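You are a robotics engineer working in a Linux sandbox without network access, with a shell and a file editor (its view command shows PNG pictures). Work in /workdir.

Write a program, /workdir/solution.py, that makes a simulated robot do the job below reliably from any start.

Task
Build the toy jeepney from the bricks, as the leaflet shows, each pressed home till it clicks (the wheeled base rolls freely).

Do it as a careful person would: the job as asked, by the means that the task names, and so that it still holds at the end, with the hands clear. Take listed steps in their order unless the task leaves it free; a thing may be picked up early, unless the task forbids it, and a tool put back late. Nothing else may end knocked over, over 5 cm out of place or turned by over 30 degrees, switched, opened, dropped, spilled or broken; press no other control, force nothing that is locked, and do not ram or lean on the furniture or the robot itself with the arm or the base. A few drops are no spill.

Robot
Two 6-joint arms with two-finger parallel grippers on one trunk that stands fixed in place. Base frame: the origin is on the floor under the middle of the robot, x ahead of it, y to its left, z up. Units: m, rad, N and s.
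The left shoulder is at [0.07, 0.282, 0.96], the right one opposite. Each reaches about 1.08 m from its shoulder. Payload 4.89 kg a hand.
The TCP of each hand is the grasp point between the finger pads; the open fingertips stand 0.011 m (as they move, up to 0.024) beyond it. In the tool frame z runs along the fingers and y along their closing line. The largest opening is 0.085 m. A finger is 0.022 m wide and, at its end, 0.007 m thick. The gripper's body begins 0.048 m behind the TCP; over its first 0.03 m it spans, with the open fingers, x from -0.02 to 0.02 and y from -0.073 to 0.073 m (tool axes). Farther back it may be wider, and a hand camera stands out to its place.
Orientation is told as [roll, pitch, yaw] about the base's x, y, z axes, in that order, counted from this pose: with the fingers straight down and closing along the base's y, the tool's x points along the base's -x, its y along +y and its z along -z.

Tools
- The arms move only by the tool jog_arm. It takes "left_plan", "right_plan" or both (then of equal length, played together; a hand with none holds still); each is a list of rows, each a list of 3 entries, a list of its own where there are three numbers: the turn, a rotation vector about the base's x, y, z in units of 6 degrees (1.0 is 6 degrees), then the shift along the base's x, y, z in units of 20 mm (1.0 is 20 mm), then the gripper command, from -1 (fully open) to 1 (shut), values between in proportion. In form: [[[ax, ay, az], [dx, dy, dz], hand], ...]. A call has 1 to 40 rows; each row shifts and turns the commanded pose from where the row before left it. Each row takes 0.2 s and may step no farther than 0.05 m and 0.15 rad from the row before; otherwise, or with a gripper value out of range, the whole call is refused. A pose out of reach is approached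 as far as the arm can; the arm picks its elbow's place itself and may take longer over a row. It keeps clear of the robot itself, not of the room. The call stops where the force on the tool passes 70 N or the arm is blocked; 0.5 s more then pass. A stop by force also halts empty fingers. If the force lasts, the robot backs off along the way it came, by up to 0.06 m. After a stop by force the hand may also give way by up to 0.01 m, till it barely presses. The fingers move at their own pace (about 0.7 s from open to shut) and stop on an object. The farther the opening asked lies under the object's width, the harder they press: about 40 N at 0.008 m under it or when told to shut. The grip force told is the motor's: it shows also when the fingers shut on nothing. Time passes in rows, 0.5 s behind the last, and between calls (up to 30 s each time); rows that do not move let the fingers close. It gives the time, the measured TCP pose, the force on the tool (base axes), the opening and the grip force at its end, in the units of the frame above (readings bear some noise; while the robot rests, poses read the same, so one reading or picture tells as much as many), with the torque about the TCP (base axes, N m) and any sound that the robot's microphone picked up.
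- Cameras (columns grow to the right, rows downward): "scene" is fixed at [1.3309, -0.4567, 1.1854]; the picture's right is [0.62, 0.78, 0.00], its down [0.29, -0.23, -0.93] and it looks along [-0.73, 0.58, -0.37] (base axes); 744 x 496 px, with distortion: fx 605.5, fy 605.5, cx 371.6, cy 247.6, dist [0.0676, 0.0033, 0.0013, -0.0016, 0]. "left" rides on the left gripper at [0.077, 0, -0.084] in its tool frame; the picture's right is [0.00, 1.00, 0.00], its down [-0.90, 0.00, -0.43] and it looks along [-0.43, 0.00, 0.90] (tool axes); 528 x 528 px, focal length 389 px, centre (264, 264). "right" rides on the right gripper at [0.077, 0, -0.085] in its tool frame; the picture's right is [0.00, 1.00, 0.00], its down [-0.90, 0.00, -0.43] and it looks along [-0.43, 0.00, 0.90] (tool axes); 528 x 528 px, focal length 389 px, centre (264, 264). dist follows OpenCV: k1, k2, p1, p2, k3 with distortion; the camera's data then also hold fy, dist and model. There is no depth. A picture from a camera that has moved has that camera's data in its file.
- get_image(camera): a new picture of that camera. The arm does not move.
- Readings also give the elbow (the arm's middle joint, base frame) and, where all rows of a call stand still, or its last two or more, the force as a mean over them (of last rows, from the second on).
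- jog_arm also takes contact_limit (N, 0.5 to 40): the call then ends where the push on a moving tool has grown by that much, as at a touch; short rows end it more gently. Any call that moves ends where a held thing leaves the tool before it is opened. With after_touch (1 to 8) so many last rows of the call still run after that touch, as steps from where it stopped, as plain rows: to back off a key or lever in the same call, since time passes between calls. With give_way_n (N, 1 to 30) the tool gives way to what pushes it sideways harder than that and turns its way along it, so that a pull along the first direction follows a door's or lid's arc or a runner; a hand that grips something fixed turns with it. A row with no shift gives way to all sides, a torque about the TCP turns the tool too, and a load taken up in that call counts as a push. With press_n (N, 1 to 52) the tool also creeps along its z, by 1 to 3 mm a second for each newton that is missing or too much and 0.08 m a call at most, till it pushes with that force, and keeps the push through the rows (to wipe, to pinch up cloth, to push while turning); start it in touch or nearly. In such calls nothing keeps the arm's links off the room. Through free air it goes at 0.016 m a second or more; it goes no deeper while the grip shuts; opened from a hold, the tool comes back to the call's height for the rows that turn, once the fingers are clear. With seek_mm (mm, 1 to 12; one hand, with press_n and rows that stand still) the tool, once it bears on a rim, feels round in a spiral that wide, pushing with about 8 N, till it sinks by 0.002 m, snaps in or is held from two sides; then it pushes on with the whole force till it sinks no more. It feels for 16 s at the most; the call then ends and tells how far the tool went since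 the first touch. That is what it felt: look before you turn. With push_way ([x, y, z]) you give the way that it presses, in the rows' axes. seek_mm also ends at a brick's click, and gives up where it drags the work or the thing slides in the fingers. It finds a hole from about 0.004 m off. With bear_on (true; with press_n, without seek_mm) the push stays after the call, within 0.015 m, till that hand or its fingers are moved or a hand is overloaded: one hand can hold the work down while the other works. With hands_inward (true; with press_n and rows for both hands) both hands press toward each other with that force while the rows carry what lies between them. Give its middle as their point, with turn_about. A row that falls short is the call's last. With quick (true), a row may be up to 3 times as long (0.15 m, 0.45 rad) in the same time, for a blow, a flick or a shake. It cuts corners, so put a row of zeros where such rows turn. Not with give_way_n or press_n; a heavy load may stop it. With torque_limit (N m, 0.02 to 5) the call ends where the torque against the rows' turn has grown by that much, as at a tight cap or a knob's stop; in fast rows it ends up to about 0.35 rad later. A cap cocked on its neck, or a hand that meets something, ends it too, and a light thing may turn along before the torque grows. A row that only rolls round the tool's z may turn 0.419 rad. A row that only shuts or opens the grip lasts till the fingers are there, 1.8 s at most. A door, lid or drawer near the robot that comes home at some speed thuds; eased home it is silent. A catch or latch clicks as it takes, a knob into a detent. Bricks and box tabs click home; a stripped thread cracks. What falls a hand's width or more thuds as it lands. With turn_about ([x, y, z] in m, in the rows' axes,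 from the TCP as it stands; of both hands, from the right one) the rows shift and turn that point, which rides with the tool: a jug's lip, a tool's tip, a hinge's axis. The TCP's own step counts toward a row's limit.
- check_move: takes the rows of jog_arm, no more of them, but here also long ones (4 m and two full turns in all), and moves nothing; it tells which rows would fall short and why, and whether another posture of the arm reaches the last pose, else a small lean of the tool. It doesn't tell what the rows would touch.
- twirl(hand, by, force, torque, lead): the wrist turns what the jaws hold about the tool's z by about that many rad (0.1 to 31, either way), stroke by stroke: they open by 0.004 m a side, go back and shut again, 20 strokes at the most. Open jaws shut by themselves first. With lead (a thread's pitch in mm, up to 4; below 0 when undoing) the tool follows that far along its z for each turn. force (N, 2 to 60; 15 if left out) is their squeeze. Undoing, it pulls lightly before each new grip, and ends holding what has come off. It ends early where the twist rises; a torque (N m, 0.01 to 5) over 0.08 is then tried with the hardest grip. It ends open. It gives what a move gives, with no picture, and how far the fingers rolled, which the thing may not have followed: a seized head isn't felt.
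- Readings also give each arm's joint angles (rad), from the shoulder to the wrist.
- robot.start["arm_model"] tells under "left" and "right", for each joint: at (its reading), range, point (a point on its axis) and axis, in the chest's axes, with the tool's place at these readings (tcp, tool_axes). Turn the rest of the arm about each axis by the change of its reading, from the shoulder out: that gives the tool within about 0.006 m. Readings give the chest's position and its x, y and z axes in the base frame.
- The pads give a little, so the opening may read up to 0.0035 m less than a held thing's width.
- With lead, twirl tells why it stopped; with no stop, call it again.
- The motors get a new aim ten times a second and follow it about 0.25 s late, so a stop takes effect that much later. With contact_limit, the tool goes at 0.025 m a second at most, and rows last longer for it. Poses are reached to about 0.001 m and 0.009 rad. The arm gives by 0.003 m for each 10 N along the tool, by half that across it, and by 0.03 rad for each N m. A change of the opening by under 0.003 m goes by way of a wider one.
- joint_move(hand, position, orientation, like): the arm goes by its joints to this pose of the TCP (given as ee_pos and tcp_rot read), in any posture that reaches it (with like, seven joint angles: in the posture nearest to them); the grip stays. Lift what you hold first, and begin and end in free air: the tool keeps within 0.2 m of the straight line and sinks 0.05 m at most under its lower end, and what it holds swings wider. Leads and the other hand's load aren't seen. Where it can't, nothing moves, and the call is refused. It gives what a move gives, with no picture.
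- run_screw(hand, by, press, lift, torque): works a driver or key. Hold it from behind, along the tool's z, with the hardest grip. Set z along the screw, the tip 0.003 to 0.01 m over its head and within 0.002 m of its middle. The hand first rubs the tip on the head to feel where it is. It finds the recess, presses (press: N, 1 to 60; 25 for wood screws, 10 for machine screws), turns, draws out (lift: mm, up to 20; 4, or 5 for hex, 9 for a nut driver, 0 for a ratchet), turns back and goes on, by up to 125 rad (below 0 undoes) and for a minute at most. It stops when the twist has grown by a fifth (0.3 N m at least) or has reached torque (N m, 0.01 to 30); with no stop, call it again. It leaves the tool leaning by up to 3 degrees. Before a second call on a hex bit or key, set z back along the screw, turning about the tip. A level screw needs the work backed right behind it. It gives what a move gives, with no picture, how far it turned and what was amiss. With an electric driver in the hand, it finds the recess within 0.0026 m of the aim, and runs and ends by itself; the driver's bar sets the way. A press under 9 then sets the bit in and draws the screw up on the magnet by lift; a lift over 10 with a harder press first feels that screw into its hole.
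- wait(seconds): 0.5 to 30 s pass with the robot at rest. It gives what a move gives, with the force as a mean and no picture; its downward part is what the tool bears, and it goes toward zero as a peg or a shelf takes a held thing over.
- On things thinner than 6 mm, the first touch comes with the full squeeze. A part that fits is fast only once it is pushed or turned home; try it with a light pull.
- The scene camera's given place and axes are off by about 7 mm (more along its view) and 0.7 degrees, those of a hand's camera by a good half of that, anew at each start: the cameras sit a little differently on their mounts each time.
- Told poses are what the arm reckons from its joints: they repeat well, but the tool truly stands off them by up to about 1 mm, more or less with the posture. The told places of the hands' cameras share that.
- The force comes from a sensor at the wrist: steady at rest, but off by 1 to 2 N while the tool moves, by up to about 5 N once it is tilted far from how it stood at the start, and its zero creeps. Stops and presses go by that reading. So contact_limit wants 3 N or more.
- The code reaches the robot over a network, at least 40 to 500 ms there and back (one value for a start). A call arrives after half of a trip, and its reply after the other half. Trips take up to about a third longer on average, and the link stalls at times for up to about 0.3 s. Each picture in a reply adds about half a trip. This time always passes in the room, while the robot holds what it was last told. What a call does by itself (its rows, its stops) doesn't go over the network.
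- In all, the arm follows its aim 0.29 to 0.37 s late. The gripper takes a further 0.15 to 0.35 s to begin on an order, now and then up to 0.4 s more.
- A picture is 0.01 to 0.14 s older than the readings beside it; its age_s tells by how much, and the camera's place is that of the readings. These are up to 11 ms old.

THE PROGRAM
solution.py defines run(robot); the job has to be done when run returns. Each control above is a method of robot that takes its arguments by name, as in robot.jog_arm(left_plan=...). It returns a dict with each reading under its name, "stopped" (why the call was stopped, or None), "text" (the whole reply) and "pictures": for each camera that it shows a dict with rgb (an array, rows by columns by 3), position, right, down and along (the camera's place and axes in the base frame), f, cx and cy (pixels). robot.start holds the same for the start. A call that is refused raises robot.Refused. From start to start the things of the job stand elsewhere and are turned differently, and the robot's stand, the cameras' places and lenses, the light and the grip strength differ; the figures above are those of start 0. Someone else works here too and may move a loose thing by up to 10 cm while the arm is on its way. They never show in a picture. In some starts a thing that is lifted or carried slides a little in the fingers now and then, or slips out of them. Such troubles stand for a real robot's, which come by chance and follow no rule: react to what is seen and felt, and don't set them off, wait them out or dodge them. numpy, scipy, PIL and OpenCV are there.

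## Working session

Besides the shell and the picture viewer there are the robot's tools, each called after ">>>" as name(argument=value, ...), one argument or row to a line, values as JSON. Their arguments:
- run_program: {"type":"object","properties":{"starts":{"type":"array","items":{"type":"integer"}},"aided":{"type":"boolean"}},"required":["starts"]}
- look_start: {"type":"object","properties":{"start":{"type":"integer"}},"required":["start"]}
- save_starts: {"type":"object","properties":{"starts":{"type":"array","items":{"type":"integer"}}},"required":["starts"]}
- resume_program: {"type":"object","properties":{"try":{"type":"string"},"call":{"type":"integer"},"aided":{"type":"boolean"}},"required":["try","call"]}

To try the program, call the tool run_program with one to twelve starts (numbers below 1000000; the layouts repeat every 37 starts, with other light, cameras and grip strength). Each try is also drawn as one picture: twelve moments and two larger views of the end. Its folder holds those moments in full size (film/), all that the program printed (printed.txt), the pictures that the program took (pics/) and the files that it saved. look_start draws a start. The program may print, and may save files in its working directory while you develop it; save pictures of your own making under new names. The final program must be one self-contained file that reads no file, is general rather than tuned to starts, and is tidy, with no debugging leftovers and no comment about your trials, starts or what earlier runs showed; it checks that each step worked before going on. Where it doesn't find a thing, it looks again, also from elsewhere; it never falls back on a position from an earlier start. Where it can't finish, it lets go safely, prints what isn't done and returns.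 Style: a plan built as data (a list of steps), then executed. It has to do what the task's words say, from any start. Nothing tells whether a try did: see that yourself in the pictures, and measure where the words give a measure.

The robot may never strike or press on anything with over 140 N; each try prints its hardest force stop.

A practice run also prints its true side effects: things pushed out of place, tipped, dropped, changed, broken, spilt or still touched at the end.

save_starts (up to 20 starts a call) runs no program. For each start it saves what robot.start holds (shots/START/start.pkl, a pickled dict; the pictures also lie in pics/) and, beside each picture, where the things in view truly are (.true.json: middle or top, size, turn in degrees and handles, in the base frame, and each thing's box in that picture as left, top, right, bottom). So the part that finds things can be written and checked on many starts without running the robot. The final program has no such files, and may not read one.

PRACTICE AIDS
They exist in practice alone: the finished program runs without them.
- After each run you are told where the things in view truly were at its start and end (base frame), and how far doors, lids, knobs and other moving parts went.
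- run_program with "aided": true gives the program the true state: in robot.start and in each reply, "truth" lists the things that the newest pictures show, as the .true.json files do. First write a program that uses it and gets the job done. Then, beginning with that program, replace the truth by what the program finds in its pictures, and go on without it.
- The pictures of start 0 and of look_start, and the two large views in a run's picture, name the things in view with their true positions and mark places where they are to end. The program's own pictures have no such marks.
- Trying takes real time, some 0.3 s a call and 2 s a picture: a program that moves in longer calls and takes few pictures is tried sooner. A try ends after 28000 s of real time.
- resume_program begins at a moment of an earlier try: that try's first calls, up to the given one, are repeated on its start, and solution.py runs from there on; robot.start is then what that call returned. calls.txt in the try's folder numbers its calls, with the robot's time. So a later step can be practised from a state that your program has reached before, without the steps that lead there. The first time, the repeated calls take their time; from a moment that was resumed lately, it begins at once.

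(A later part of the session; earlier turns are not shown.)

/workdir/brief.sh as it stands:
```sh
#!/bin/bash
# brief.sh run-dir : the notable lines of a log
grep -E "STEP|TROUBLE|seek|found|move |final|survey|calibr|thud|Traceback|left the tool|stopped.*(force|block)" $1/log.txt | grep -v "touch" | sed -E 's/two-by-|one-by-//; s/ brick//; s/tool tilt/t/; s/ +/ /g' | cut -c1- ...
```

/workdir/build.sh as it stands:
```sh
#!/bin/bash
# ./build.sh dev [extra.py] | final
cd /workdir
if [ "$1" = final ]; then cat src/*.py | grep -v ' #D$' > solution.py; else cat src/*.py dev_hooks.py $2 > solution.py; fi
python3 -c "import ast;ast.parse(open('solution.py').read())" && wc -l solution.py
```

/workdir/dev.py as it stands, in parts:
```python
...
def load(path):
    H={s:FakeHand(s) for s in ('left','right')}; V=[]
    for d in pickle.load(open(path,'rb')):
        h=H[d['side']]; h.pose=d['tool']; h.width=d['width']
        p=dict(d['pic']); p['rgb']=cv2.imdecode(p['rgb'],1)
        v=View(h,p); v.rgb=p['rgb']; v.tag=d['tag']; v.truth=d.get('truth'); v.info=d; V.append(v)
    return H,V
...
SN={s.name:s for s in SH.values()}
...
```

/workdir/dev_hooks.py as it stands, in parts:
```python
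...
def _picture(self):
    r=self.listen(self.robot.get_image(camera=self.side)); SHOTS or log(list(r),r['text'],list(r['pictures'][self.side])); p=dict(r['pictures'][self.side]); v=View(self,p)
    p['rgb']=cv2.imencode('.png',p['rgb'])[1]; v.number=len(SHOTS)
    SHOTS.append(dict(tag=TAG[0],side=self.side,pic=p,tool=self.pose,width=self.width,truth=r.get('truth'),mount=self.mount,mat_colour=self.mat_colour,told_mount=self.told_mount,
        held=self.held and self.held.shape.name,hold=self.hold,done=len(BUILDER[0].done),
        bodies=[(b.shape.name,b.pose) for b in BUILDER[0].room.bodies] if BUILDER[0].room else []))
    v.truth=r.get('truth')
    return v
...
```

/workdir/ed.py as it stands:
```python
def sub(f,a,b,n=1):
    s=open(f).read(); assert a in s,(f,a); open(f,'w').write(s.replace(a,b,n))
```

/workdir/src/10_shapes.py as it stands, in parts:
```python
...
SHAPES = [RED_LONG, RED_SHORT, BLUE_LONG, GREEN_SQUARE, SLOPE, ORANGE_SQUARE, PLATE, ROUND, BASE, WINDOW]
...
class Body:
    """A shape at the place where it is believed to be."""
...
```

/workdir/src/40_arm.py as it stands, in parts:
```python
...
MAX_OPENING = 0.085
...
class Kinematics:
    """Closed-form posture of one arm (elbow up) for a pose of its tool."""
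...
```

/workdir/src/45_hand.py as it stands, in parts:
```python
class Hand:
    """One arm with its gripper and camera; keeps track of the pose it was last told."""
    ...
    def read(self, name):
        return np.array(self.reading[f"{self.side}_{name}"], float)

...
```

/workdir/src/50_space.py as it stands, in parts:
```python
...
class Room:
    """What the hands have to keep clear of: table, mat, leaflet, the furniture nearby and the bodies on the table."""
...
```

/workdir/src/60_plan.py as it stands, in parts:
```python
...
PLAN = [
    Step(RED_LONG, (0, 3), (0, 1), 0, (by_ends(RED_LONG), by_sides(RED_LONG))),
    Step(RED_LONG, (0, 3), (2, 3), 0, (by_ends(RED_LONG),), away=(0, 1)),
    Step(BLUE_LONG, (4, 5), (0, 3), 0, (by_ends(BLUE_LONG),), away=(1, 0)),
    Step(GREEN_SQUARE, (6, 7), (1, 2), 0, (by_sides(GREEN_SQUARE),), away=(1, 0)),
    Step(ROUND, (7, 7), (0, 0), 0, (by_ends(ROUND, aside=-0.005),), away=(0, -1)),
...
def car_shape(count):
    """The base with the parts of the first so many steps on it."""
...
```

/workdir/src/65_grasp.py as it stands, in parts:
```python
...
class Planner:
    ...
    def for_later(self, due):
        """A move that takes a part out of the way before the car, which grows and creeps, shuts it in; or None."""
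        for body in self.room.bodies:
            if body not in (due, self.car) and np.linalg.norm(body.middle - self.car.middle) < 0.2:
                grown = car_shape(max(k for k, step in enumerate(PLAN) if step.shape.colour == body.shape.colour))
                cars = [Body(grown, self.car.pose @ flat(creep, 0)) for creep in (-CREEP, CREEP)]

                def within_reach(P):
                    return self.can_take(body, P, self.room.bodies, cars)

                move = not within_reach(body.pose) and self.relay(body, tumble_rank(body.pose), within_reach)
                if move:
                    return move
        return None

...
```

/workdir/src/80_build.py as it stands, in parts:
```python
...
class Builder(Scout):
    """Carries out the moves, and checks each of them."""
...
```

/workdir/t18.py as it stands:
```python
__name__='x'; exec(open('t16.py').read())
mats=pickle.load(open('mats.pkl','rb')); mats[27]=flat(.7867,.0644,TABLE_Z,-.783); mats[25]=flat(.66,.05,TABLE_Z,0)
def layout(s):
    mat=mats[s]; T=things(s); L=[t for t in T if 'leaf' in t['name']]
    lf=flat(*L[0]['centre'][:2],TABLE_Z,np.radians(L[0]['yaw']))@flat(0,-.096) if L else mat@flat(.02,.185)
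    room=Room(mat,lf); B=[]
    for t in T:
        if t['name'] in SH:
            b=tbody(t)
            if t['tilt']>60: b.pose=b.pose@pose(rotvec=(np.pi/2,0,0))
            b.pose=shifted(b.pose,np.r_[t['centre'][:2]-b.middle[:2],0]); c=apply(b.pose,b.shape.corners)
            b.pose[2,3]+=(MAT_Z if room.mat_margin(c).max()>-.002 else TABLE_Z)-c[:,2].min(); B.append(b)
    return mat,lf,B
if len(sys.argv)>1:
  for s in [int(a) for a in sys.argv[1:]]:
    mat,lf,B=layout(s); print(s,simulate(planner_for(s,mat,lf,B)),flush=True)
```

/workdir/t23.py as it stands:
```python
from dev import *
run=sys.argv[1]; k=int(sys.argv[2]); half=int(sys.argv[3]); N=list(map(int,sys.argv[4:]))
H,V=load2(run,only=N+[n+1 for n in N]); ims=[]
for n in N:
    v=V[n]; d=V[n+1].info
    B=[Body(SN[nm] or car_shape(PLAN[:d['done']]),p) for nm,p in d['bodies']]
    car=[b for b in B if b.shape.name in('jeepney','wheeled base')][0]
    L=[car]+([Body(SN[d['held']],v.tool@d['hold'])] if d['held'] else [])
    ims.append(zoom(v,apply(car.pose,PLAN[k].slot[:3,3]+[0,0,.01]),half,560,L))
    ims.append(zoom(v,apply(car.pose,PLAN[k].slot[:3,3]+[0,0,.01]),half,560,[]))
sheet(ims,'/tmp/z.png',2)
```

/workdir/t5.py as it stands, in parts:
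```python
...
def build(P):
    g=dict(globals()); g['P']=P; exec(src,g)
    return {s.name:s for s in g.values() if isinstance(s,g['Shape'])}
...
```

```bash
cd /workdir && python3 - <<'E'
exec(open('ed.py').read())
sub('src/65_grasp.py',"grown = car_shape(max(k for k, step in enumerate(PLAN) if step.shape.colour == body.shape.colour))","grown = car_shape(max((k for k, step in enumerate(PLAN) if step.shape is body.shape), default=0))")
s=open('src/60_plan.py').read().rstrip('\n')+'\n\n\n'; open('src/60_plan.py','w').write(s)
E
cat > mkresume.py <<'E'
# mkresume.py run picture_number [python code run before going on] : writes dev_resume.py, prints the call number
import sys,pickle,base64,numpy as np
run,n=sys.argv[1],int(sys.argv[2]); D=pickle.load(open(run+'/data.pkl','rb')); R=pickle.load(open(run+'/room.pkl','rb')); d=D[n]
calls=[int(l.split()[0]) for l in open(run+'/calls.txt') if 'get_image' in l]
side={k:[e for e in D if e['side']==k][-1] for k in ('left','right')}
S=dict(start=R['start'],mat=R['mat'],leaflet=R['leaflet'],bodies=d['bodies'],done=d['done'],hands={k:{q:e[q] for q in ('mount','mat_colour','told_mount')} for k,e in side.items()})
open('dev_resume.py','w').write('''
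import base64
_S=pickle.loads(base64.b64decode(%r))
def _hinit(self,robot,side,clicks):
    self.robot,self.side,self.clicks=robot,side,clicks; self.arm=Kinematics(_S['start'],side); self.reading=robot.wait(seconds=0.5); self.aim=self.pose
    self.opening=min(self.width,MAX_OPENING); self.__dict__.update(_S['hands'][side]); self.doubt=.002; self.held=self.hold=self.held_width=None
Hand.__init__=_hinit
def _survey(self):
    self.room=Room(_S['mat'],_S['leaflet']); SN={s.name:s for s in SHAPES}; self.done=PLAN[:_S['done']]
    self.room.bodies=[Body(SN.get(n) or car_shape(_S['done']),p,1.6) for n,p in _S['bodies']]
    self.car=[b for b in self.room.bodies if b.shape.name in('jeepney','wheeled base')][0]
    %s
Builder.survey=_survey
_add=Builder.add
Builder.add=lambda self,step: step in self.done or _add(self,step)
def save_room(B): pickle.dump(dict(mat=B.room.mat,leaflet=B.room.leaflet,start=_S['start']),open('room.pkl','wb'))
'''%(base64.b64encode(pickle.dumps(S)),sys.argv[3] if len(sys.argv)>3 else 'pass'))
print('call',calls[n],'done',d['done'],'held',d['held'])
E
sed -i "s/car_shape(PLAN\[:d\['done'\]\])/car_shape(d['done'])/g" dev.py t23.py; ./build.sh dev; (python3 t18.py $(seq 0 18) > o1.txt &  python3 t18.py $(seq 19 36) > o2.txt; wait); cat o1.txt o2.txt | sed -E 's/two-by-|one-by-//g' | cut -c1-250
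```

```text
2091 solution.py
0 l l l l l (yellow round l 32>32 0s) l l! l r l l l l l
1 (red fou l 25>25 0s) l (red fou r 38>38 0s) l l l l l l l r r (yellow six l 0>0 0s) l l l l
2 l r r l l l l l l l l l l l
3 (red fou r 25>25 0s) l (red fou r 38>38 0s) r l r l r l l l l l l l r
4 l (red fou l 38>38 0s) l l l l l l! l l r (yellow six l 32>32 0s) l l l l
5 (CLEAR wheeled base l 0>0 0s) l (red fou l 15>15 0s) l r r l (yellow round r 44>44 1s) l l r l (white window l 25>25 0s) l l l l r
6 l (red fou l 38>38 0s) l l l l l r (white window l 15>15 0s) l r l l l l (red two l 44>46 0s) l
7 l (CLEAR white window l 15>15 1s) (red fou r 32>32 0s) l l l (yellow round l 15>15 1s) l (yellow round r 15>15 1s) l l l l l (yellow six l 38>38 0s) l l l l
8 l l l l (yellow round l 15>15 1s) l (yellow round r 38>38 1s) l l l l r l l l l
9 (CLEAR wheeled base l 0>0 0s) l r (blue fou l 15>15 0s) l l l (yellow round r 32>32 1s) l l l l r l l l l
10 l l (blue fou r 32>32 0s) l l l l l (white window r 25>25 0s) l l l l l l l
11 l (red fou r 25>25 0s) l l l l l l l l r l r l l
12 (CLEAR wheeled base l 0>0 0s) r r r l l l r l l r l l l l
13 l (red fou r 0>0 0s) l (blue fou r 25>25 0s) l (green two r 15>15 0s) l l (yellow round r 0>0 3s) l l l (white window l 25>25 0s) l l l l l l
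14 l l (blue fou r 25>25 0s) l!! l l l r (white window l 0>0 0s) l l r l l l l
15 r r l r r r l r l r r l l (red two r 0>0 1s) r
16 (CLEAR wheeled base r 0>0 2s) r l (blue fou l 32>32 1s) l l l l l l l l r l l r
17 (CLEAR wheeled base l 0>0 0s) (red fou l 32>32 0s) l (red fou r 15>15 0s) l (blue fou r 0>0 0s) l l (yellow round r 15>15 1s) l (yellow round r 44>44 0s) l l l l (white window l 25>25 0s) l (yellow six l 0>0 0s) l l l l
18 (CLEAR wheeled base r 0>0 0s) r l l l r (yellow round l 15>15 1s) l r r r (white window l 32>32 0s) l r l l l
19 r r r r r r r r r (white window l 44>46 0s) r r r r!! r
20 r r r l l (yellow round r 44>46 0s) r l l r l l l l l
21 r l r l r r l l l r (yellow six l 0>0 1s) l l l (red two l 15>15 0s) l
22 l (CLEAR yellow round r 0>0 2s) (red fou r 50>50 0s) l l l l (yellow round r 25>25 1s) l l l l l l r l r
23 r r l l l r l l l l l l l l
24 r r r l r r l!! l l l l l! l l
25 l l l l l r r l l r l l l l
26 l (red fou l 15>15 1s) l (blue fou r 25>25 1s) l l l l (green sloped r 15>15 1s) l l l l l r l l
27 (red fou r 15>15 2s) l (CLEAR yellow round r 15>15 3s) (red fou r 15>15 1s) l l l (yellow round l 38>52 0s) l (yellow round r 15>15 1s) l l (white window l 15>15 0s) l l (white window l 0>0 0s) (white window l 44>46 0s) l l l l l
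28 (CLEAR wheeled base r 0>0 1s) l (red fou l 32>32 0s) l l l l l l l l l l l l l
29 (CLEAR red two r 0>0 1s) l (red fou l 15>15 0s) l (blue fou r 25>25 0s) l l!! l r l l l r l l l (red two l 0>0 0s) l
30 (CLEAR wheeled base l 15>15 0s) r r l l r (yellow round r 15>15 1s) r l r r r r r l r
31 l (red fou l 25>25 0s) l r l r l l l l l r l l l
32 (CLEAR wheeled base r 0>0 0s) l l l l r r l l l (white window l 25>25 0s) l l l l (red two r 15>15 0s) l
33 r r l l l r l l l r l l r l
34 l (red fou r 25>25 1s) l (blue fou r 15>15 1s) l l (yellow round l 25>25 1s) l (yellow round r 15>15 1s) l l (white window l 0>0 1s) l l l l FAIL[yellow six plate [0.471 0.149 0.723] tilt 0 16s] l l
35 l (red fou l 15>15 1s) l! l r l l (green sloped r 0>0 1s) l!! l l l l r l l
36 l (red fou l 25>25 0s) l (blue fou r 25>25 0s) r r l r r l l (white window r 38>38 0s) l l l l l
```

```bash
cd /workdir && python3 mkresume.py runs/019_start19 139; python3 mkresume.py runs/019_start19 140 && ./build.sh dev dev_resume.py
```

```text
call 488 done 11 held None
call 490 done 12 held None
2107 solution.py
```

>>> resume_program(
  try="019_start19",
  call=490,
  aided=true,
)

```text
start 19: the program ran to its end; ended at 1214 s after 91 calls; force stops 0; side effects: none; picture: runs/021_start19/film.png
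truly, at the start (base frame, m): dark grey wheeled base middle [0.638, -0.069, 0.747], turned 49.0 degrees; red two-by-four brick middle [0.629, 0.052, 0.741], turned 76.0 degrees; red two-by-four brick middle [0.829, -0.168, 0.741], turned 33.0 degrees; blue two-by-four brick middle [0.784, -0.045, 0.741], turned 98.0 degrees; green two-by-two brick middle [0.492, -0.174, 0.737], turned -85.0 degrees; yellow round brick middle [0.733, -0.429, 0.732], turned 148.0 degrees; yellow round brick middle [0.559, -0.144, 0.741], turned 75.0 degrees; green two-by-two sloped brick middle [0.37, 0.1, 0.736], turned 41.0 degrees; white one-by-four window frame middle [0.815, -0.266, 0.75], turned 125.0 degrees; white one-by-four window frame middle [0.446, 0.194, 0.746], turned 168.0 degrees; white one-by-four window frame middle [0.286, 0.036, 0.728], turned 77.0 degrees; yellow two-by-six building plate middle [0.594, 0.127, 0.734], turned 61.0 degrees; yellow two-by-six building plate middle [0.465, -0.007, 0.734], turned 135.0 degrees; orange two-by-two brick middle [0.721, 0.0, 0.741], turned -3.0 degrees; red one-by-two brick middle [0.432, -0.088, 0.741], turned -166.0 degrees; toy wheel middle [0.64, -0.006, 0.743], turned to 0.0 degrees (shut 0.0, open 360.0)
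truly, at the end (base frame, m): dark grey wheeled base middle [0.617, -0.074, 0.747], turned 49.0 degrees; red two-by-four brick middle [0.608, -0.109, 0.773], turned -131.0 degrees; red two-by-four brick middle [0.584, -0.088, 0.773], turned 49.0 degrees; blue two-by-four brick middle [0.627, -0.062, 0.773], turned -41.0 degrees; green two-by-two brick middle [0.648, -0.038, 0.773], turned 139.0 degrees; yellow round brick middle [0.672, -0.047, 0.773], turned -148.0 degrees; green two-by-two sloped brick middle [0.648, -0.038, 0.792], turned 49.0 degrees; white one-by-four window frame middle [0.614, -0.114, 0.802], turned 49.0 degrees; white one-by-four window frame middle [0.578, -0.083, 0.801], turned 49.0 degrees; white one-by-four window frame middle [0.633, -0.056, 0.802], turned 139.0 degrees; yellow two-by-six building plate middle [0.594, -0.076, 0.824], turned 49.0 degrees; yellow two-by-six building plate middle [0.618, -0.097, 0.824], turned 49.0 degrees; orange two-by-two brick middle [0.596, -0.098, 0.837], turned 49.0 degrees; red one-by-two brick middle [0.633, -0.056, 0.837], turned -41.0 degrees
truly, parts that move: toy wheel turns from 0 (shut) to 360 (open) degrees: 0 at the start, 0 to 92.9 on the way, 92.9 at the end
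The jeepney is built.
done 14 cpu 109
```

```bash
cd /workdir; r=$(ls -d runs/* | tail -1); echo $r; cut -c1-170 $r/log.txt | head -90
```

```text
runs/021_start19
    0 STEP 0 red two-by-four brick
    0 STEP 1 red two-by-four brick
    0 STEP 2 blue two-by-four brick
    0 STEP 3 green two-by-two brick
    0 STEP 4 yellow round brick
    0 STEP 5 yellow round brick
    0 STEP 6 green sloped brick
    0 STEP 7 white window frame
    0 STEP 8 white window frame
    0 STEP 9 white window frame
    0 STEP 10 yellow two-by-six plate
    0 STEP 11 yellow two-by-six plate
    0 STEP 12 orange two-by-two brick
  966 ['stopped', 'text', 'taken', 'truth', 'pictures'] taken ['position', 'right', 'down', 'along', 'f', 'cx', 'cy', 'age_s', 'rgb']
  967 inspect 1 orange two-by-two brick [1.63, 1.63] err [ 1.3 -0.2 -0.5] tilt 0
  967   offset [119.1 -19.5 -96.9  -0.1   0.1 -51.9] side 132.2 high -96.9
  976 inspect 3 jeepney [1.62, 1.62] err [0.8 0.2 0.3] tilt 0
  976 move jeepney right [616.4 -75.8 728.8  -0.   -0.   49.2] tool tilt 0
  994    track 4 jeepney 0.70 [-0.  -0.2  0.2 -0.1 -0.   0. ] err [ 0.9 -0.   0.5] tilt 0
 1005   down [ 0.  -0.1  0.3  0.4 -0.1  0.2]
 1007   width 64.7 of 63.5 39.4
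 1009    track 5 jeepney 0.56 [ 0.2 -0.1 -0.3  0.1  0.1  0.1] err [ 1.2 -0.6  0.5] tilt 0
 1015    track 6 jeepney 0.56 [ 0.   0.1 -0.2  0.1  0.   0. ] err [1.3 0.1 0.3] tilt 0
 1025     > stopped in row 13 (right hand): touch w 64.4
 1025   set down [ 0.   0.3 -0.5  0.2 -0.1  0. ]
 1034 inspect 8 jeepney [1.6, 1.6] err [-0.1  0.4  0. ] tilt 0
 1052 inspect 10 orange two-by-two brick [1.63, 1.63] err [ 0.9 -0.4 -0.1] tilt 0
 1052   offset [158.2 -31.2 -95.7  -0.1   0.  -51.9] side 171.3 high -95.7
 1052 move orange two-by-two brick right direct tool tilt 0
 1056    track 11 brick 0.74 [-0.4 -0.3 -0.   0.  -0.  -0.1] 
 1060   down [ 0.3 -0.   0.2  0.1 -0.1  0.1]
 1062   width 31.7 of 31.5 39.6
 1064    track 12 brick 0.79 [ 0.4 -0.2  0.1  0.2 -0.1 -0.2] 
 1068    track 13 brick 0.80 [-0.   0.   0.   0.   0.1 -0.1] 
 1068    track 13 jeepney 0.59 [-0.1 -0.1  0.3 -0.1  0.   0.2] err [-0.1  0.3  0.3] tilt 0
 1068   offset [ 0.3  0.8 19.6  0.2 -0.1 -0.2] side 0.9 high 19.6
 1079    track 14 brick 0.78 [-0.1 -0.   0.1 -0.1  0.1  0.1] 
 1079    track 14 jeepney 0.60 [ 0.1  0.1  0.1 -0.1 -0.  -0. ] err [-0.1  0.5  0.4] tilt 0
 1079   offset [-0.   0.3  7.1  0.2  0.1 -0.1] side 0.3 high 7.1
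 1086   lined up [0.22, -0.17, 0.0] tol 0.28
 1088     > stopped in row 7 (right hand): touch w 31.7
 1088    track 15 brick 0.77 [ 0.  -0.   0.1 -0.  -0.2  0. ] 
 1088    track 15 jeepney 0.63 [ 0.1  0.1 -0.  -0.  -0.  -0.1] err [-0.1 -0.3  0.4] tilt 0
 1088   offset [-0.  -0.1  3.3  0.2 -0.1  0. ] side 0.1 high 3.3
 1096   press 14 [-0.2  0.1 10.1] 0 sunk 1.7
 1098     > heard: click w 31.7
 1098   press 24 [-1.8  1.9 20.6] 1 sunk 3.1
 1099   eased [-2.5  2.1 25.6] 1
 1103    track 16 jeepney 0.63 [ 0.8  0.1 -0.1 -0.  -0.   0.1] err [0.4 0.3 0.2] tilt 0
 1103    track 16 brick 0.66 [ 0.1  0.  -0.1  0.2 -0.2  0.1] err [ 0.3  0.  -0.5] tilt 0
 1103   offset [ 0.1  0.  -0.1  0.2 -0.2  0.1] side 0.2 high -0.1
 1103 STEP 13 red one-by-two brick
 1118 inspect 18 red one-by-two brick [1.58, 1.58] err [ 0.7  0.1 -0.5] tilt 0
 1118   offset [ 130.1  154.5  -95.7    0.2    0.1 -124.7] side 170.8 high -95.7
 1118 move red one-by-two brick right direct tool tilt 0
 1124    track 19 brick 0.70 [ 0.2  0.4 -0.   0.   0.  -0.1] 
 1128   down [-0.3 -0.3 -0.   0.3  0.  -0.4]
 1131   width 31.7 of 31.5 39.4
 1132    track 20 brick 0.69 [ 0.1  0.4 -0.1  0.4 -0.  -0. ] err [ 1.   0.8 -0.4] tilt 1
 1141    track 21 brick 0.67 [ 0.1  0.2 -0.2  0.1  0.  -0. ] err [ 0.1 -0.6 -0.5] tilt 0
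 1141    track 21 jeepney 0.62 [-0.1 -0.3 -0.  -0.1 -0.1 -0.1] err [0.5 0.1 0.2] tilt 0
 1141   offset [ 0.4  0.1 38.7  0.1 -0.1  0.5] side 0.5 high 38.7
 1152    track 22 brick 0.61 [-0.  -0.  -0.1 -0.2  0.  -0. ] err [ 0.3 -0.4 -0.2] tilt 0
 1152    track 22 jeepney 0.65 [ 0.4 -0.   0.2 -0.  -0.1  0.1] err [0.7 0.3 0.4] tilt 0
 1152   offset [ 0.4  0.2  6.8  0.  -0.1 -0. ] side 0.5 high 6.8
 1166   lined up [0.44, 0.02, 0.0] tol 0.46
 1168     > stopped in row 8 (right hand): touch w 31.7
 1168    track 23 brick 0.62 [ 0.   0.1 -0.1 -0.  -0.   0. ] err [-0.3  0.2 -0.9] tilt 0
 1168    track 23 jeepney 0.66 [ 0.2 -0.2 -0.1  0.   0.   0.1] err [1.  0.3 0.3] tilt 0
 1168   offset [ 0.   0.4  2.1 -0.  -0.1 -0.1] side 0.5 high 2.1
 1177     > heard: click w 31.7
 1177   press 14 [0.2 0.  9.9] 1 sunk 2.7
 1178   eased [ 0.3  0.1 14. ] 1
 1182    track 24 jeepney 0.65 [ 0.7 -0.5 -0.1 -0.1 -0.  -0.1] err [ 0.8 -0.5  0.2] tilt 0
 1182    track 24 brick 0.60 [-0.1  0.1 -0.4  0.   0.1  0.2] err [-0.2 -0.4 -0.5] tilt 0
 1182   offset [-0.1  0.1 -0.4  0.   0.1  0.2] side 0.1 high -0.4
 1203 final [0.58, 0.8, 0.7, 0.59, 0.56, 0.67, 0.59, 0.69, 0.74, 0.68, 0.75, 0.68, 0.68, 0.63, 0.69]
```

```bash
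cd /workdir
sed -i "s/SHOTS or log(list(r),r\['text'\],list(r\['pictures'\]\[self.side\])); //" dev_hooks.py; sed -i 's/Traceback|left the tool/Traceback|leant|left the tool/' brief.sh; ./build.sh dev
```

```text
2091 solution.py
```

>>> run_program(
  starts=[0,34,17,28,22,27],
  aided=true,
)

```text
start 0: the program ran to its end; ended at 1375 s after 668 calls; force stops 0; side effects: none; picture: runs/022_start0/film.png
truly, at the start (base frame, m): dark grey wheeled base middle [0.624, 0.081, 0.747], turned 71.0 degrees; red two-by-four brick middle [0.731, 0.01, 0.741], turned 92.0 degrees; red two-by-four brick middle [0.878, 0.062, 0.741], turned -94.0 degrees; blue two-by-four brick middle [0.699, 0.265, 0.741], turned -92.0 degrees; green two-by-two brick middle [0.519, 0.217, 0.741], turned -17.0 degrees; yellow round brick middle [0.749, 0.234, 0.741], turned -106.0 degrees; yellow round brick middle [1.042, 0.145, 0.732], turned 131.0 degrees; green two-by-two sloped brick middle [0.322, 0.073, 0.732], turned 105.0 degrees; white one-by-four window frame middle [0.913, 0.185, 0.75], turned 175.0 degrees; white one-by-four window frame middle [0.397, 0.0, 0.75], turned 13.0 degrees; white one-by-four window frame middle [0.423, 0.296, 0.75], turned -179.0 degrees; yellow two-by-six building plate middle [0.489, 0.064, 0.734], turned -5.0 degrees; yellow two-by-six building plate middle [0.738, 0.16, 0.734], turned 106.0 degrees; orange two-by-two brick middle [0.583, 0.227, 0.741], turned 90.0 degrees; red one-by-two brick middle [0.447, 0.258, 0.741], turned 108.0 degrees; jeepney leaflet middle [0.664, 0.431, 0.853], turned 2.0 degrees
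truly, at the end (base frame, m): dark grey wheeled base middle [0.723, 0.193, 0.747], turned 69.0 degrees; red two-by-four brick middle [0.726, 0.158, 0.773], turned 69.0 degrees; red two-by-four brick middle [0.696, 0.169, 0.773], turned -111.0 degrees; blue two-by-four brick middle [0.728, 0.208, 0.773], turned 159.0 degrees; green two-by-two brick middle [0.74, 0.238, 0.773], turned -111.0 degrees; yellow round brick middle [0.765, 0.237, 0.773], turned -113.0 degrees; yellow round brick middle [0.72, 0.254, 0.773], turned 122.0 degrees; green two-by-two sloped brick middle [0.74, 0.238, 0.792], turned 69.0 degrees; white one-by-four window frame middle [0.731, 0.216, 0.802], turned -21.0 degrees; white one-by-four window frame middle [0.734, 0.155, 0.802], turned 69.0 degrees; white one-by-four window frame middle [0.689, 0.172, 0.802], turned 69.0 degrees; yellow two-by-six building plate middle [0.702, 0.184, 0.824], turned 69.0 degrees; yellow two-by-six building plate middle [0.732, 0.173, 0.824], turned -111.0 degrees; orange two-by-two brick middle [0.712, 0.163, 0.837], turned -20.0 degrees; red one-by-two brick middle [0.731, 0.216, 0.837], turned 159.0 degrees; jeepney leaflet middle [0.664, 0.431, 0.853], turned 2.0 degrees
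truly, parts that move: toy wheel turns from 0 (shut) to 360 (open) degrees: -0 at the start, -10 to 14.8 on the way, 14.8 at the end
The jeepney is built.
done 14 cpu 308

start 34: the program ran to its end; ended at 1190 s after 645 calls; force stops 0; side effects: none; picture: runs/022_start34/film.png
truly, at the start (base frame, m): dark grey wheeled base middle [0.779, 0.188, 0.747], turned 135.0 degrees; red two-by-four brick middle [1.003, -0.145, 0.741], turned 154.0 degrees; red two-by-four brick middle [0.717, 0.015, 0.741], turned -130.0 degrees; blue two-by-four brick middle [0.958, -0.286, 0.732], turned -60.0 degrees; green two-by-two brick middle [0.736, -0.104, 0.741], turned -164.0 degrees; yellow round brick middle [0.957, -0.184, 0.741], turned -69.0 degrees; yellow round brick middle [0.939, 0.024, 0.741], turned -73.0 degrees; green two-by-two sloped brick middle [0.605, 0.325, 0.739], turned -178.0 degrees; white one-by-four window frame middle [0.589, 0.046, 0.75], turned 178.0 degrees; white one-by-four window frame middle [0.868, 0.129, 0.75], turned -6.0 degrees; white one-by-four window frame middle [0.8, 0.059, 0.75], turned 67.0 degrees; yellow two-by-six building plate middle [0.471, 0.149, 0.734], turned -61.0 degrees; yellow two-by-six building plate middle [0.631, 0.117, 0.734], turned -52.0 degrees; orange two-by-two brick middle [0.624, -0.015, 0.738], turned -150.0 degrees; red one-by-two brick middle [0.497, 0.273, 0.732], turned -178.0 degrees; toy wheel middle [0.773, 0.252, 0.743], turned to 0.0 degrees (shut 0.0, open 360.0)
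truly, at the end (base frame, m): dark grey wheeled base middle [0.797, 0.169, 0.747], turned 136.0 degrees; red two-by-four brick middle [0.809, 0.135, 0.773], turned 136.0 degrees; red two-by-four brick middle [0.831, 0.158, 0.773], turned 136.0 degrees; blue two-by-four brick middle [0.785, 0.18, 0.773], turned -134.0 degrees; green two-by-two brick middle [0.763, 0.203, 0.773], turned 136.0 degrees; yellow round brick middle [0.74, 0.191, 0.773], turned 30.0 degrees; yellow round brick middle [0.774, 0.226, 0.773], turned -173.0 degrees; green two-by-two sloped brick middle [0.763, 0.203, 0.792], turned 136.0 degrees; white one-by-four window frame middle [0.78, 0.186, 0.802], turned 46.0 degrees; white one-by-four window frame middle [0.837, 0.164, 0.802], turned -44.0 degrees; white one-by-four window frame middle [0.803, 0.13, 0.802], turned 136.0 degrees; yellow two-by-six building plate middle [0.797, 0.147, 0.824], turned -44.0 degrees; yellow two-by-six building plate middle [0.82, 0.17, 0.824], turned -44.0 degrees; orange two-by-two brick middle [0.82, 0.147, 0.837], turned -134.0 degrees; red one-by-two brick middle [0.78, 0.186, 0.837], turned 46.0 degrees
truly, parts that move: toy wheel turns from 0 (shut) to 360 (open) degrees: 0 at the start, -103.4 to 0 on the way, -103 at the end
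The jeepney is built.
done 14 cpu 272

start 17: the program ran to its end; ended at 1223 s after 659 calls; force stops 0; side effects: none; picture: runs/022_start17/film.png
truly, at the start (base frame, m): dark grey wheeled base middle [0.898, 0.188, 0.747], turned 171.0 degrees; red two-by-four brick middle [1.013, 0.09, 0.741], turned 133.0 degrees; red two-by-four brick middle [0.904, -0.131, 0.741], turned 39.0 degrees; blue two-by-four brick middle [0.837, -0.097, 0.736], turned 130.0 degrees; green two-by-two brick middle [0.577, 0.171, 0.737], turned -33.0 degrees; yellow round brick middle [1.083, -0.166, 0.732], turned -17.0 degrees; yellow round brick middle [0.92, -0.191, 0.732], turned -144.0 degrees; green two-by-two sloped brick middle [0.503, 0.273, 0.732], turned 130.0 degrees; white one-by-four window frame middle [0.762, 0.136, 0.75], turned 95.0 degrees; white one-by-four window frame middle [0.942, 0.014, 0.75], turned -92.0 degrees; white one-by-four window frame middle [0.602, 0.386, 0.741], turned 158.0 degrees; yellow two-by-six building plate middle [0.75, 0.365, 0.734], turned 36.0 degrees; yellow two-by-six building plate middle [0.824, 0.042, 0.734], turned 78.0 degrees; orange two-by-two brick middle [0.627, 0.31, 0.741], turned 173.0 degrees; red one-by-two brick middle [0.741, 0.079, 0.741], turned -27.0 degrees; toy wheel middle [0.856, 0.235, 0.743], turned to -0.0 degrees (shut 0.0, open 360.0)
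truly, at the end (base frame, m): dark grey wheeled base middle [0.833, 0.259, 0.747], turned 171.0 degrees; red two-by-four brick middle [0.799, 0.248, 0.773], turned -9.0 degrees; red two-by-four brick middle [0.804, 0.279, 0.773], turned -9.0 degrees; blue two-by-four brick middle [0.849, 0.256, 0.773], turned 81.0 degrees; green two-by-two brick middle [0.881, 0.251, 0.773], turned -9.0 degrees; yellow round brick middle [0.885, 0.226, 0.773], turned -63.0 degrees; green two-by-two sloped brick middle [0.881, 0.251, 0.792], turned -9.0 degrees; white one-by-four window frame middle [0.798, 0.24, 0.802], turned -9.0 degrees; white one-by-four window frame middle [0.857, 0.255, 0.802], turned -99.0 degrees; white one-by-four window frame middle [0.805, 0.287, 0.801], turned -9.0 degrees; yellow two-by-six building plate middle [0.815, 0.245, 0.824], turned -9.0 degrees; yellow two-by-six building plate middle [0.82, 0.277, 0.824], turned 171.0 degrees; orange two-by-two brick middle [0.802, 0.264, 0.837], turned 171.0 degrees; red one-by-two brick middle [0.857, 0.255, 0.837], turned -99.0 degrees
truly, parts that move: toy wheel turns from 0 (shut) to 360 (open) degrees: -0 at the start, -84.8 to 0.7 on the way, -69.5 at the end
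The jeepney is built.
done 14 cpu 139

start 28: the program ran to its end; ended at 961 s after 566 calls; force stops 0; side effects: none; picture: runs/022_start28/film.png
truly, at the start (base frame, m): dark grey wheeled base middle [0.414, 0.277, 0.743], turned -2.0 degrees; red two-by-four brick middle [0.802, 0.251, 0.741], turned 84.0 degrees; red two-by-four brick middle [1.038, 0.106, 0.738], turned 60.0 degrees; blue two-by-four brick middle [0.535, 0.227, 0.741], turned -106.0 degrees; green two-by-two brick middle [0.723, 0.262, 0.741], turned -12.0 degrees; yellow round brick middle [0.794, 0.01, 0.741], turned -33.0 degrees; yellow round brick middle [0.844, 0.054, 0.741], turned -132.0 degrees; green two-by-two sloped brick middle [0.63, 0.273, 0.741], turned -95.0 degrees; white one-by-four window frame middle [0.71, 0.2, 0.75], turned 151.0 degrees; white one-by-four window frame middle [0.607, 0.203, 0.75], turned -103.0 degrees; white one-by-four window frame middle [0.636, 0.089, 0.75], turned 75.0 degrees; yellow two-by-six building plate middle [0.366, 0.029, 0.725], turned 88.0 degrees; yellow two-by-six building plate middle [0.713, 0.039, 0.734], turned -105.0 degrees; orange two-by-two brick middle [0.521, 0.068, 0.741], turned -178.0 degrees; red one-by-two brick middle [0.544, 0.133, 0.741], turned 54.0 degrees; beige project board middle [0.715, 0.15, 0.724], turned 0.0 degrees
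truly, at the end (base frame, m): dark grey wheeled base middle [0.811, 0.112, 0.747], turned -159.0 degrees; red two-by-four brick middle [0.835, 0.138, 0.773], turned -159.0 degrees; red two-by-four brick middle [0.847, 0.108, 0.773], turned -159.0 degrees; blue two-by-four brick middle [0.796, 0.106, 0.773], turned -69.0 degrees; green two-by-two brick middle [0.766, 0.094, 0.773], turned 21.0 degrees; yellow round brick middle [0.75, 0.114, 0.773], turned -89.0 degrees; yellow round brick middle [0.768, 0.069, 0.773], turned 43.0 degrees; green two-by-two sloped brick middle [0.766, 0.094, 0.792], turned -159.0 degrees; white one-by-four window frame middle [0.832, 0.145, 0.802], turned -159.0 degrees; white one-by-four window frame middle [0.789, 0.103, 0.801], turned 111.0 degrees; white one-by-four window frame middle [0.85, 0.101, 0.802], turned -159.0 degrees; yellow two-by-six building plate middle [0.832, 0.102, 0.824], turned -159.0 degrees; yellow two-by-six building plate middle [0.82, 0.132, 0.824], turned 21.0 degrees; orange two-by-two brick middle [0.841, 0.123, 0.837], turned 21.0 degrees; red one-by-two brick middle [0.789, 0.103, 0.837], turned -69.0 degrees
truly, parts that move: toy wheel turns from 0 (shut) to 360 (open) degrees: -0.7 at the start, -67.1 to 6.9 on the way, -46.4 at the end
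The jeepney is built.
done 14 cpu 120

start 22: the program ran to its end; ended at 1143 s after 548 calls; force stops 0; side effects: none; picture: runs/022_start22/film.png
truly, at the start (base frame, m): dark grey wheeled base middle [0.675, 0.079, 0.747], turned 108.0 degrees; red two-by-four brick middle [0.806, 0.017, 0.741], turned -118.0 degrees; red two-by-four brick middle [1.042, -0.038, 0.732], turned 90.0 degrees; blue two-by-four brick middle [0.59, -0.105, 0.741], turned 82.0 degrees; green two-by-two brick middle [0.56, 0.034, 0.741], turned -95.0 degrees; yellow round brick middle [0.808, -0.106, 0.741], turned -138.0 degrees; yellow round brick middle [0.944, -0.041, 0.741], turned -177.0 degrees; green two-by-two sloped brick middle [0.448, 0.175, 0.741], turned 112.0 degrees; white one-by-four window frame middle [0.897, 0.062, 0.75], turned -55.0 degrees; white one-by-four window frame middle [0.683, -0.102, 0.75], turned -88.0 degrees; white one-by-four window frame middle [0.377, -0.068, 0.75], turned -57.0 degrees; yellow two-by-six building plate middle [0.365, 0.16, 0.734], turned 37.0 degrees; yellow two-by-six building plate middle [0.496, 0.056, 0.734], turned -105.0 degrees; orange two-by-two brick middle [0.727, -0.045, 0.741], turned -88.0 degrees; red one-by-two brick middle [0.519, 0.165, 0.741], turned 37.0 degrees; jeepney leaflet middle [0.692, 0.332, 0.853], turned 3.0 degrees
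truly, at the end (base frame, m): dark grey wheeled base middle [0.682, 0.065, 0.747], turned 108.0 degrees; red two-by-four brick middle [0.707, 0.04, 0.773], turned -72.0 degrees; red two-by-four brick middle [0.677, 0.03, 0.773], turned -72.0 degrees; blue two-by-four brick middle [0.677, 0.081, 0.773], turned 18.0 degrees; green two-by-two brick middle [0.667, 0.111, 0.773], turned -161.0 degrees; yellow round brick middle [0.641, 0.111, 0.773], turned 179.0 degrees; green two-by-two sloped brick middle [0.667, 0.111, 0.792], turned 108.0 degrees; white one-by-four window frame middle [0.669, 0.027, 0.802], turned -72.0 degrees; white one-by-four window frame middle [0.715, 0.043, 0.801], turned 108.0 degrees; white one-by-four window frame middle [0.674, 0.088, 0.801], turned 18.0 degrees; yellow two-by-six building plate middle [0.672, 0.045, 0.824], turned 108.0 degrees; yellow two-by-six building plate middle [0.702, 0.055, 0.824], turned -71.0 degrees; orange two-by-two brick middle [0.692, 0.035, 0.837], turned -72.0 degrees; red one-by-two brick middle [0.674, 0.088, 0.837], turned -161.0 degrees
truly, parts that move: toy wheel turns from 0 (shut) to 360 (open) degrees: 0 at the start, -72.1 to 0 on the way, -57.3 at the end
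The jeepney is built.
done 14 cpu 181

start 27: the program ran to its end; ended at 1260 s after 659 calls; force stops 0; side effects: none; picture: runs/022_start27/film.png
truly, at the start (base frame, m): dark grey wheeled base middle [0.779, 0.188, 0.747], turned 135.0 degrees; red two-by-four brick middle [0.898, -0.092, 0.741], turned 11.0 degrees; red two-by-four brick middle [0.945, -0.21, 0.741], turned 121.0 degrees; blue two-by-four brick middle [0.856, 0.003, 0.741], turned 16.0 degrees; green two-by-two brick middle [0.765, 0.079, 0.741], turned -169.0 degrees; yellow round brick middle [0.932, -0.266, 0.728], turned -134.0 degrees; yellow round brick middle [0.919, -0.32, 0.732], turned -155.0 degrees; green two-by-two sloped brick middle [0.838, 0.07, 0.741], turned -134.0 degrees; white one-by-four window frame middle [0.918, 0.087, 0.75], turned 23.0 degrees; white one-by-four window frame middle [0.533, 0.296, 0.732], turned -174.0 degrees; white one-by-four window frame middle [0.593, 0.191, 0.75], turned -173.0 degrees; yellow two-by-six building plate middle [0.682, 0.349, 0.734], turned -38.0 degrees; yellow two-by-six building plate middle [0.732, -0.042, 0.734], turned -30.0 degrees; orange two-by-two brick middle [0.596, 0.302, 0.741], turned 82.0 degrees; red one-by-two brick middle [0.643, 0.051, 0.741], turned 113.0 degrees; toy wheel middle [0.716, 0.195, 0.743], turned to 0.0 degrees (shut 0.0, open 360.0)
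truly, at the end (base frame, m): dark grey wheeled base middle [0.791, 0.176, 0.747], turned 135.0 degrees; red two-by-four brick middle [0.825, 0.165, 0.773], turned 135.0 degrees; red two-by-four brick middle [0.803, 0.143, 0.773], turned 135.0 degrees; blue two-by-four brick middle [0.78, 0.188, 0.773], turned 45.0 degrees; green two-by-two brick middle [0.757, 0.21, 0.773], turned 135.0 degrees; yellow round brick middle [0.768, 0.233, 0.773], turned 71.0 degrees; yellow round brick middle [0.735, 0.199, 0.773], turned -76.0 degrees; green two-by-two sloped brick middle [0.757, 0.21, 0.792], turned 135.0 degrees; white one-by-four window frame middle [0.831, 0.171, 0.801], turned 135.0 degrees; white one-by-four window frame middle [0.774, 0.193, 0.801], turned -135.0 degrees; white one-by-four window frame middle [0.797, 0.137, 0.801], turned -45.0 degrees; yellow two-by-six building plate middle [0.814, 0.177, 0.824], turned -45.0 degrees; yellow two-by-six building plate middle [0.791, 0.154, 0.824], turned -45.0 degrees; orange two-by-two brick middle [0.814, 0.154, 0.837], turned 45.0 degrees; red one-by-two brick middle [0.774, 0.193, 0.837], turned 45.0 degrees
truly, parts that move: toy wheel turns from 0 (shut) to 360 (open) degrees: 0 at the start, -74.4 to 0 on the way, -50.8 at the end; toy wheel turns from 0 (shut) to 360 (open) degrees: 0 at the start, 0 to 0 on the way, 0 at the end; toy wheel turns from 0 (shut) to 360 (open) degrees: 0 at the start, 0 to 0 on the way, 0 at the end; toy wheel turns from 0 (shut) to 360 (open) degrees: 0 at the start, 0 to 0 on the way, 0 at the end; toy wheel turns from 0 (shut) to 360 (open) degrees: 0 at the start, 0 to 0 on the way, 0 at the end; toy wheel turns from 0 (shut) to 360 (open) degrees: -0.6 at the start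, -0.6 to -0.6 on the way, -0.6 at the end; toy wheel turns from 0 (shut) to 360 (open) degrees: -5.2 at the start, -5.2 to -5.2 on the way, -5.2 at the end; toy wheel turns from 0 (shut) to 360 (open) degrees: -6.8 at the start, -10.4 to -6.8 on the way, -10.4 at the end
The jeepney is built.
done 14 cpu 140
```

```bash
cd /workdir; for r in runs/022_*; do echo "== $r"; ./brief.sh $r; done
```

```text
== runs/022_start0

     99 calibrated [0.79, 0.78, 0.8, 0.79, 0.77, 0.78, 0.78, 0.77]
     99 survey 15 bodies; min score 1.35 [array([ 2.1, 4.1, 2.8, 0.3, -0.3, -0. ]), array([-3.9, -0.1, 3.6, -0.2, -0.2, 0.3])]
99 S0: [l]
164 S1: [l]
209 S2: [l]
255 S3: [l]
295 S4: [l]
328 S5:
     334 move yellow round left [801.5 231.7 729. 0. 0. -18.8] t 32 [l]
398 S6: [l]
438 S7: [l]
     473 > stopped in row 9 (left hand): the held thing left the tool; the commanded pose is now the measured one w 0.0
     473 TROUBLE the white window frame slipped
     483 seek white window frame [0.6 0. 0.8]
     500 found [('white window frame', 1.5, 'err [ 0.7 -0.1 0.5] tilt 0')] [l]
556 S8: [r]
614 S9: [l]
685 S10: [l]
     718 > stopped in row 23 (left hand): the held thing left the tool; the commanded pose is now the measured one w 0.0
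     718 TROUBLE the yellow six plate slipped
     727 seek yellow six plate [0.7 0.1 0.9]
     748 found []
     778 found [('yellow six plate', 1.42, 'err [-0.6 0.1 0.1] tilt 180')]
     836 move jeepney right [721.4 191.9 728.8 0. 0. 69.5] t 0
     909 move yellow six plate right [619.6 75. 776.7 48.4 80.3 -48.4] t 44
     953 move yellow six plate right [581.2 132.3 729. 0. -0. -61.9] t 56 [l]
     1058 TROUBLE the yellow six plate did not go home [l]
1138 S11: [l]
1248 S12: [l]
1286 S13: [l]
     1365 final [0.65, 0.59, 0.71, 0.67, 0.53, 0.72, 0.76, 0.67, 0.63, 0.73, 0.73, 0.74, 0.71, 0.64, 0.73]
== runs/022_start17

     91 calibrated [0.84, 0.85, 0.84, 0.81, 0.83, 0.83, 0.85]
     91 survey 15 bodies; min score 1.47 [array([-0.2, -0.2, 6.9, 0.1, -0. , 0.1]), array([-2.7, 0.2, -5.3, 0. , -0.1, 0.2])]
91 S0:
     132 move wheeled base left [813. 262. 728.8 -0. 0. -8.7] t 0
     174 move red four left [686. 190.9 729. -0. -0. 132.6] t 32 [l]
239 S1:
     253 move red four right [686. 190.9 729. 0. 0. 39.2] t 15 [l]
333 S2: [l]
407 S3: [l]
455 S4:
     468 move yellow round right [714.4 134.4 729. -0. -0. 25.7] t 15 [l]
565 S5:
     578 move yellow round right [714.4 134.4 729. -0. -0. 2.4] t 44 [l]
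658 S6: [l]
701 S7: [l]
747 S8: [l]
806 S9:
     815 move white window frame left [785.1 148.7 729. -0. -0. 88.3] t 25 [l]
880 S10:
     894 move yellow six plate left [741.9 389. 729. 0. 0. 13.4] t 0 [l]
966 S11: [l]
1045 S12: [l]
     1069 > heard: thud | stopped in row 12 (left hand): the held thing left the tool; the commanded pose is now the measured one w 0.0
     1069 TROUBLE the orange two slipped
     1078 seek orange two [0.8 0.3 0.9]
     1099 found [('orange two', 1.74, 'err [-0.1 -0.1 -0.6] tilt 0')] [l]
1158 S13: [l]
     1215 final [0.7, 0.83, 0.8, 0.69, 0.61, 0.8, 0.73, 0.81, 0.86, 0.86, 0.84, 0.84, 0.82, 0.73, 0.84]
== runs/022_start22

     107 calibrated [0.63, 0.77, 0.78, 0.76, 0.75, 0.74, 0.74, 0.78]
     107 survey 15 bodies; min score 1.20 [array([ 3.8, 1.7, -6.3, -0. , 0.1, 0.1]), array([-0.3, 1.9, -0.1, -0.3, 0.1, -0.4])]
107 S0: [l]
189 S1:
     202 move red four right [ 781.5 125.6 729. -0. -0. -156.9] t 44 [l]
308 S2: [l]
375 S3: [l]
422 S4: [l]
477 S5:
     493 move yellow round right [761.4 105.6 729. 0. -0. -30.7] t 25 [l]
568 S6: [l]
624 S7: [l]
691 S8: [l]
750 S9: [l]
824 S10: [l]
903 S11: [r]
988 S12: [l]
1045 S13: [r]
     1135 final [0.61, 0.6, 0.63, 0.66, 0.57, 0.7, 0.66, 0.68, 0.78, 0.73, 0.76, 0.71, 0.72, 0.63, 0.74]
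== runs/022_start27

     103 calibrated [0.71, 0.73, 0.69, 0.77, 0.81, 0.79, 0.83, 0.83]
     103 survey 15 bodies; min score 1.34 [array([ 0.9, -4. , -0.9, -0.1, 0.2, 0. ]), array([-2.1, 0.6, -2.7, -0.1, -0.1, 0. ])]
103 S0:
     148 move red four right [665. 128.3 729. 0. 0. 11.8] t 15 [l]
226 S1:
     240 move red four right [665. 128.3 729. -0. -0. 120.8] t 15 [l]
316 S2: [l]
365 S3: [l]
412 S4:
     433 move yellow round right [ 783.3 -106.9 736.5 104.3 -37.6 104.3] t 15
     467 move yellow round right [ 790.7 -113. 729. 0. -0. 140.6] t 32 [l]
     515 TROUBLE the yellow round is no longer where it was
     545 seek yellow round [ 0.8 -0.1 0.7]
     558 found [('yellow round', 1.37, 'err [ 0.5 0.3 -0.5] tilt 0')]
     570 move yellow round right [ 790.7 -113. 729. 0. 0. -1.2] t 0 [l]
645 S5:
     659 move yellow round right [ 790.7 -113. 729. 0. -0. -5.1] t 15 [l]
728 S6: [l]
768 S7:
     774 move white window frame left [735.3 57.1 729. -0. -0. 22.7] t 15 [l]
844 S8: [l]
888 S9:
     897 move white window frame left [ 611. 194.4 736.8 6.3 -124.3 -124.3] t 0
     928 move white window frame left [609. 213.5 729. 0. 0. 73.9] t 44 [l]
1016 S10: [l]
1067 S11: [l]
1141 S12: [l]
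1192 S13: [l]
     1251 final [0.67, 0.82, 0.81, 0.74, 0.55, 0.79, 0.77, 0.74, 0.77, 0.79, 0.79, 0.82, 0.82, 0.75, 0.82]
== runs/022_start28

     90 calibrated [0.78, 0.79, 0.81, 0.81, 0.56, 0.86, 0.78, 0.82]
     90 survey 15 bodies; min score 1.47 [array([-0. , 1.2, -2.3, 0.1, 0.2, -0.6]), array([-0.4, -2.3, -6.5, 0.1, 0.3, 0. ])]
90 S0:
     132 move wheeled base right [ 795.2 107.3 728.8 -0. -0. -159.3] t 0 [l]
228 S1:
     237 move red four left [475.7 151.1 729. -0. 0. -8.4] t 38
     254 > stopped in row 5 (left hand): the held thing left the tool; the commanded pose is now the measured one w 0.0
     254 TROUBLE the red four slipped
     264 seek red four [1. 0.1 0.8]
     276 found [('red four', 1.69, 'err [-0.4 0.1 0.2] tilt 13')]
     286 move red four left [475.7 151.1 729. -0. -0. -8.4] t 38 [l]
357 S2: [l]
399 S3: [l]
     420 > stopped in row 7 (left hand): the held thing left the tool; the commanded pose is now the measured one w 0.0
     420 TROUBLE the green two slipped
     428 seek green two [0.7 0.2 0.8]
     443 found [('green two', 1.72, 'err [ 0.4 0.5 -0.4] tilt 0')] [l]
485 S4: [l]
527 S5: [l]
567 S6: [l]
617 S7: [l]
658 S8: [l]
700 S9: [l]
741 S10: [l]
801 S11: [l]
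859 S12: [l]
899 S13: [l]
     954 final [0.64, 0.81, 0.69, 0.68, 0.65, 0.71, 0.71, 0.67, 0.8, 0.72, 0.77, 0.74, 0.74, 0.67, 0.72]
== runs/022_start34

     95 calibrated [0.74, 0.79, 0.78, 0.79, 0.74, 0.74, 0.61, 0.74]
     95 survey 15 bodies; min score 1.32 [array([-0.6, 0.1, -4.6, -0.4, 0.1, -0.5]), array([-0.9, 3.9, -2.2, 0.1, -0.2, -0.1])]
95 S0: [l]
184 S1:
     198 move red four right [711.7 16. 729. -0. -0. 154. ] t 25 [l]
264 S2:
     277 move blue four right [711.7 16. 729. 0. 0. 119.6] t 15 [l]
344 S3: [l]
393 S4:
     399 move yellow round left [753.9 86.8 729. 0. 0. 35.8] t 25 [l]
463 S5:
     478 seek yellow round [ 1. -0.2 0.7]
     489 found [('yellow round', 1.53, 'err [-0.2 -0.5 -0.5] tilt 0')]
     496 move yellow round right [754.4 -82.9 729. -0. 0. 0.1] t 0 [l]
566 S6: [l]
603 S7:
     612 move white window frame left [725.7 58.5 729. -0. 0. 176.4] t 0
     643 move white window frame left [711.7 -12.3 729. 0. -0. 66.9] t 0 [l]
712 S8: [l]
775 S9: [l]
837 S10: [l]
922 S11: [l]
1001 S12: [l]
1071 S13: [l]
     1180 final [0.59, 0.63, 0.62, 0.61, 0.42, 0.66, 0.62, 0.67, 0.67, 0.7, 0.7, 0.72, 0.7, 0.68, 0.68]
```

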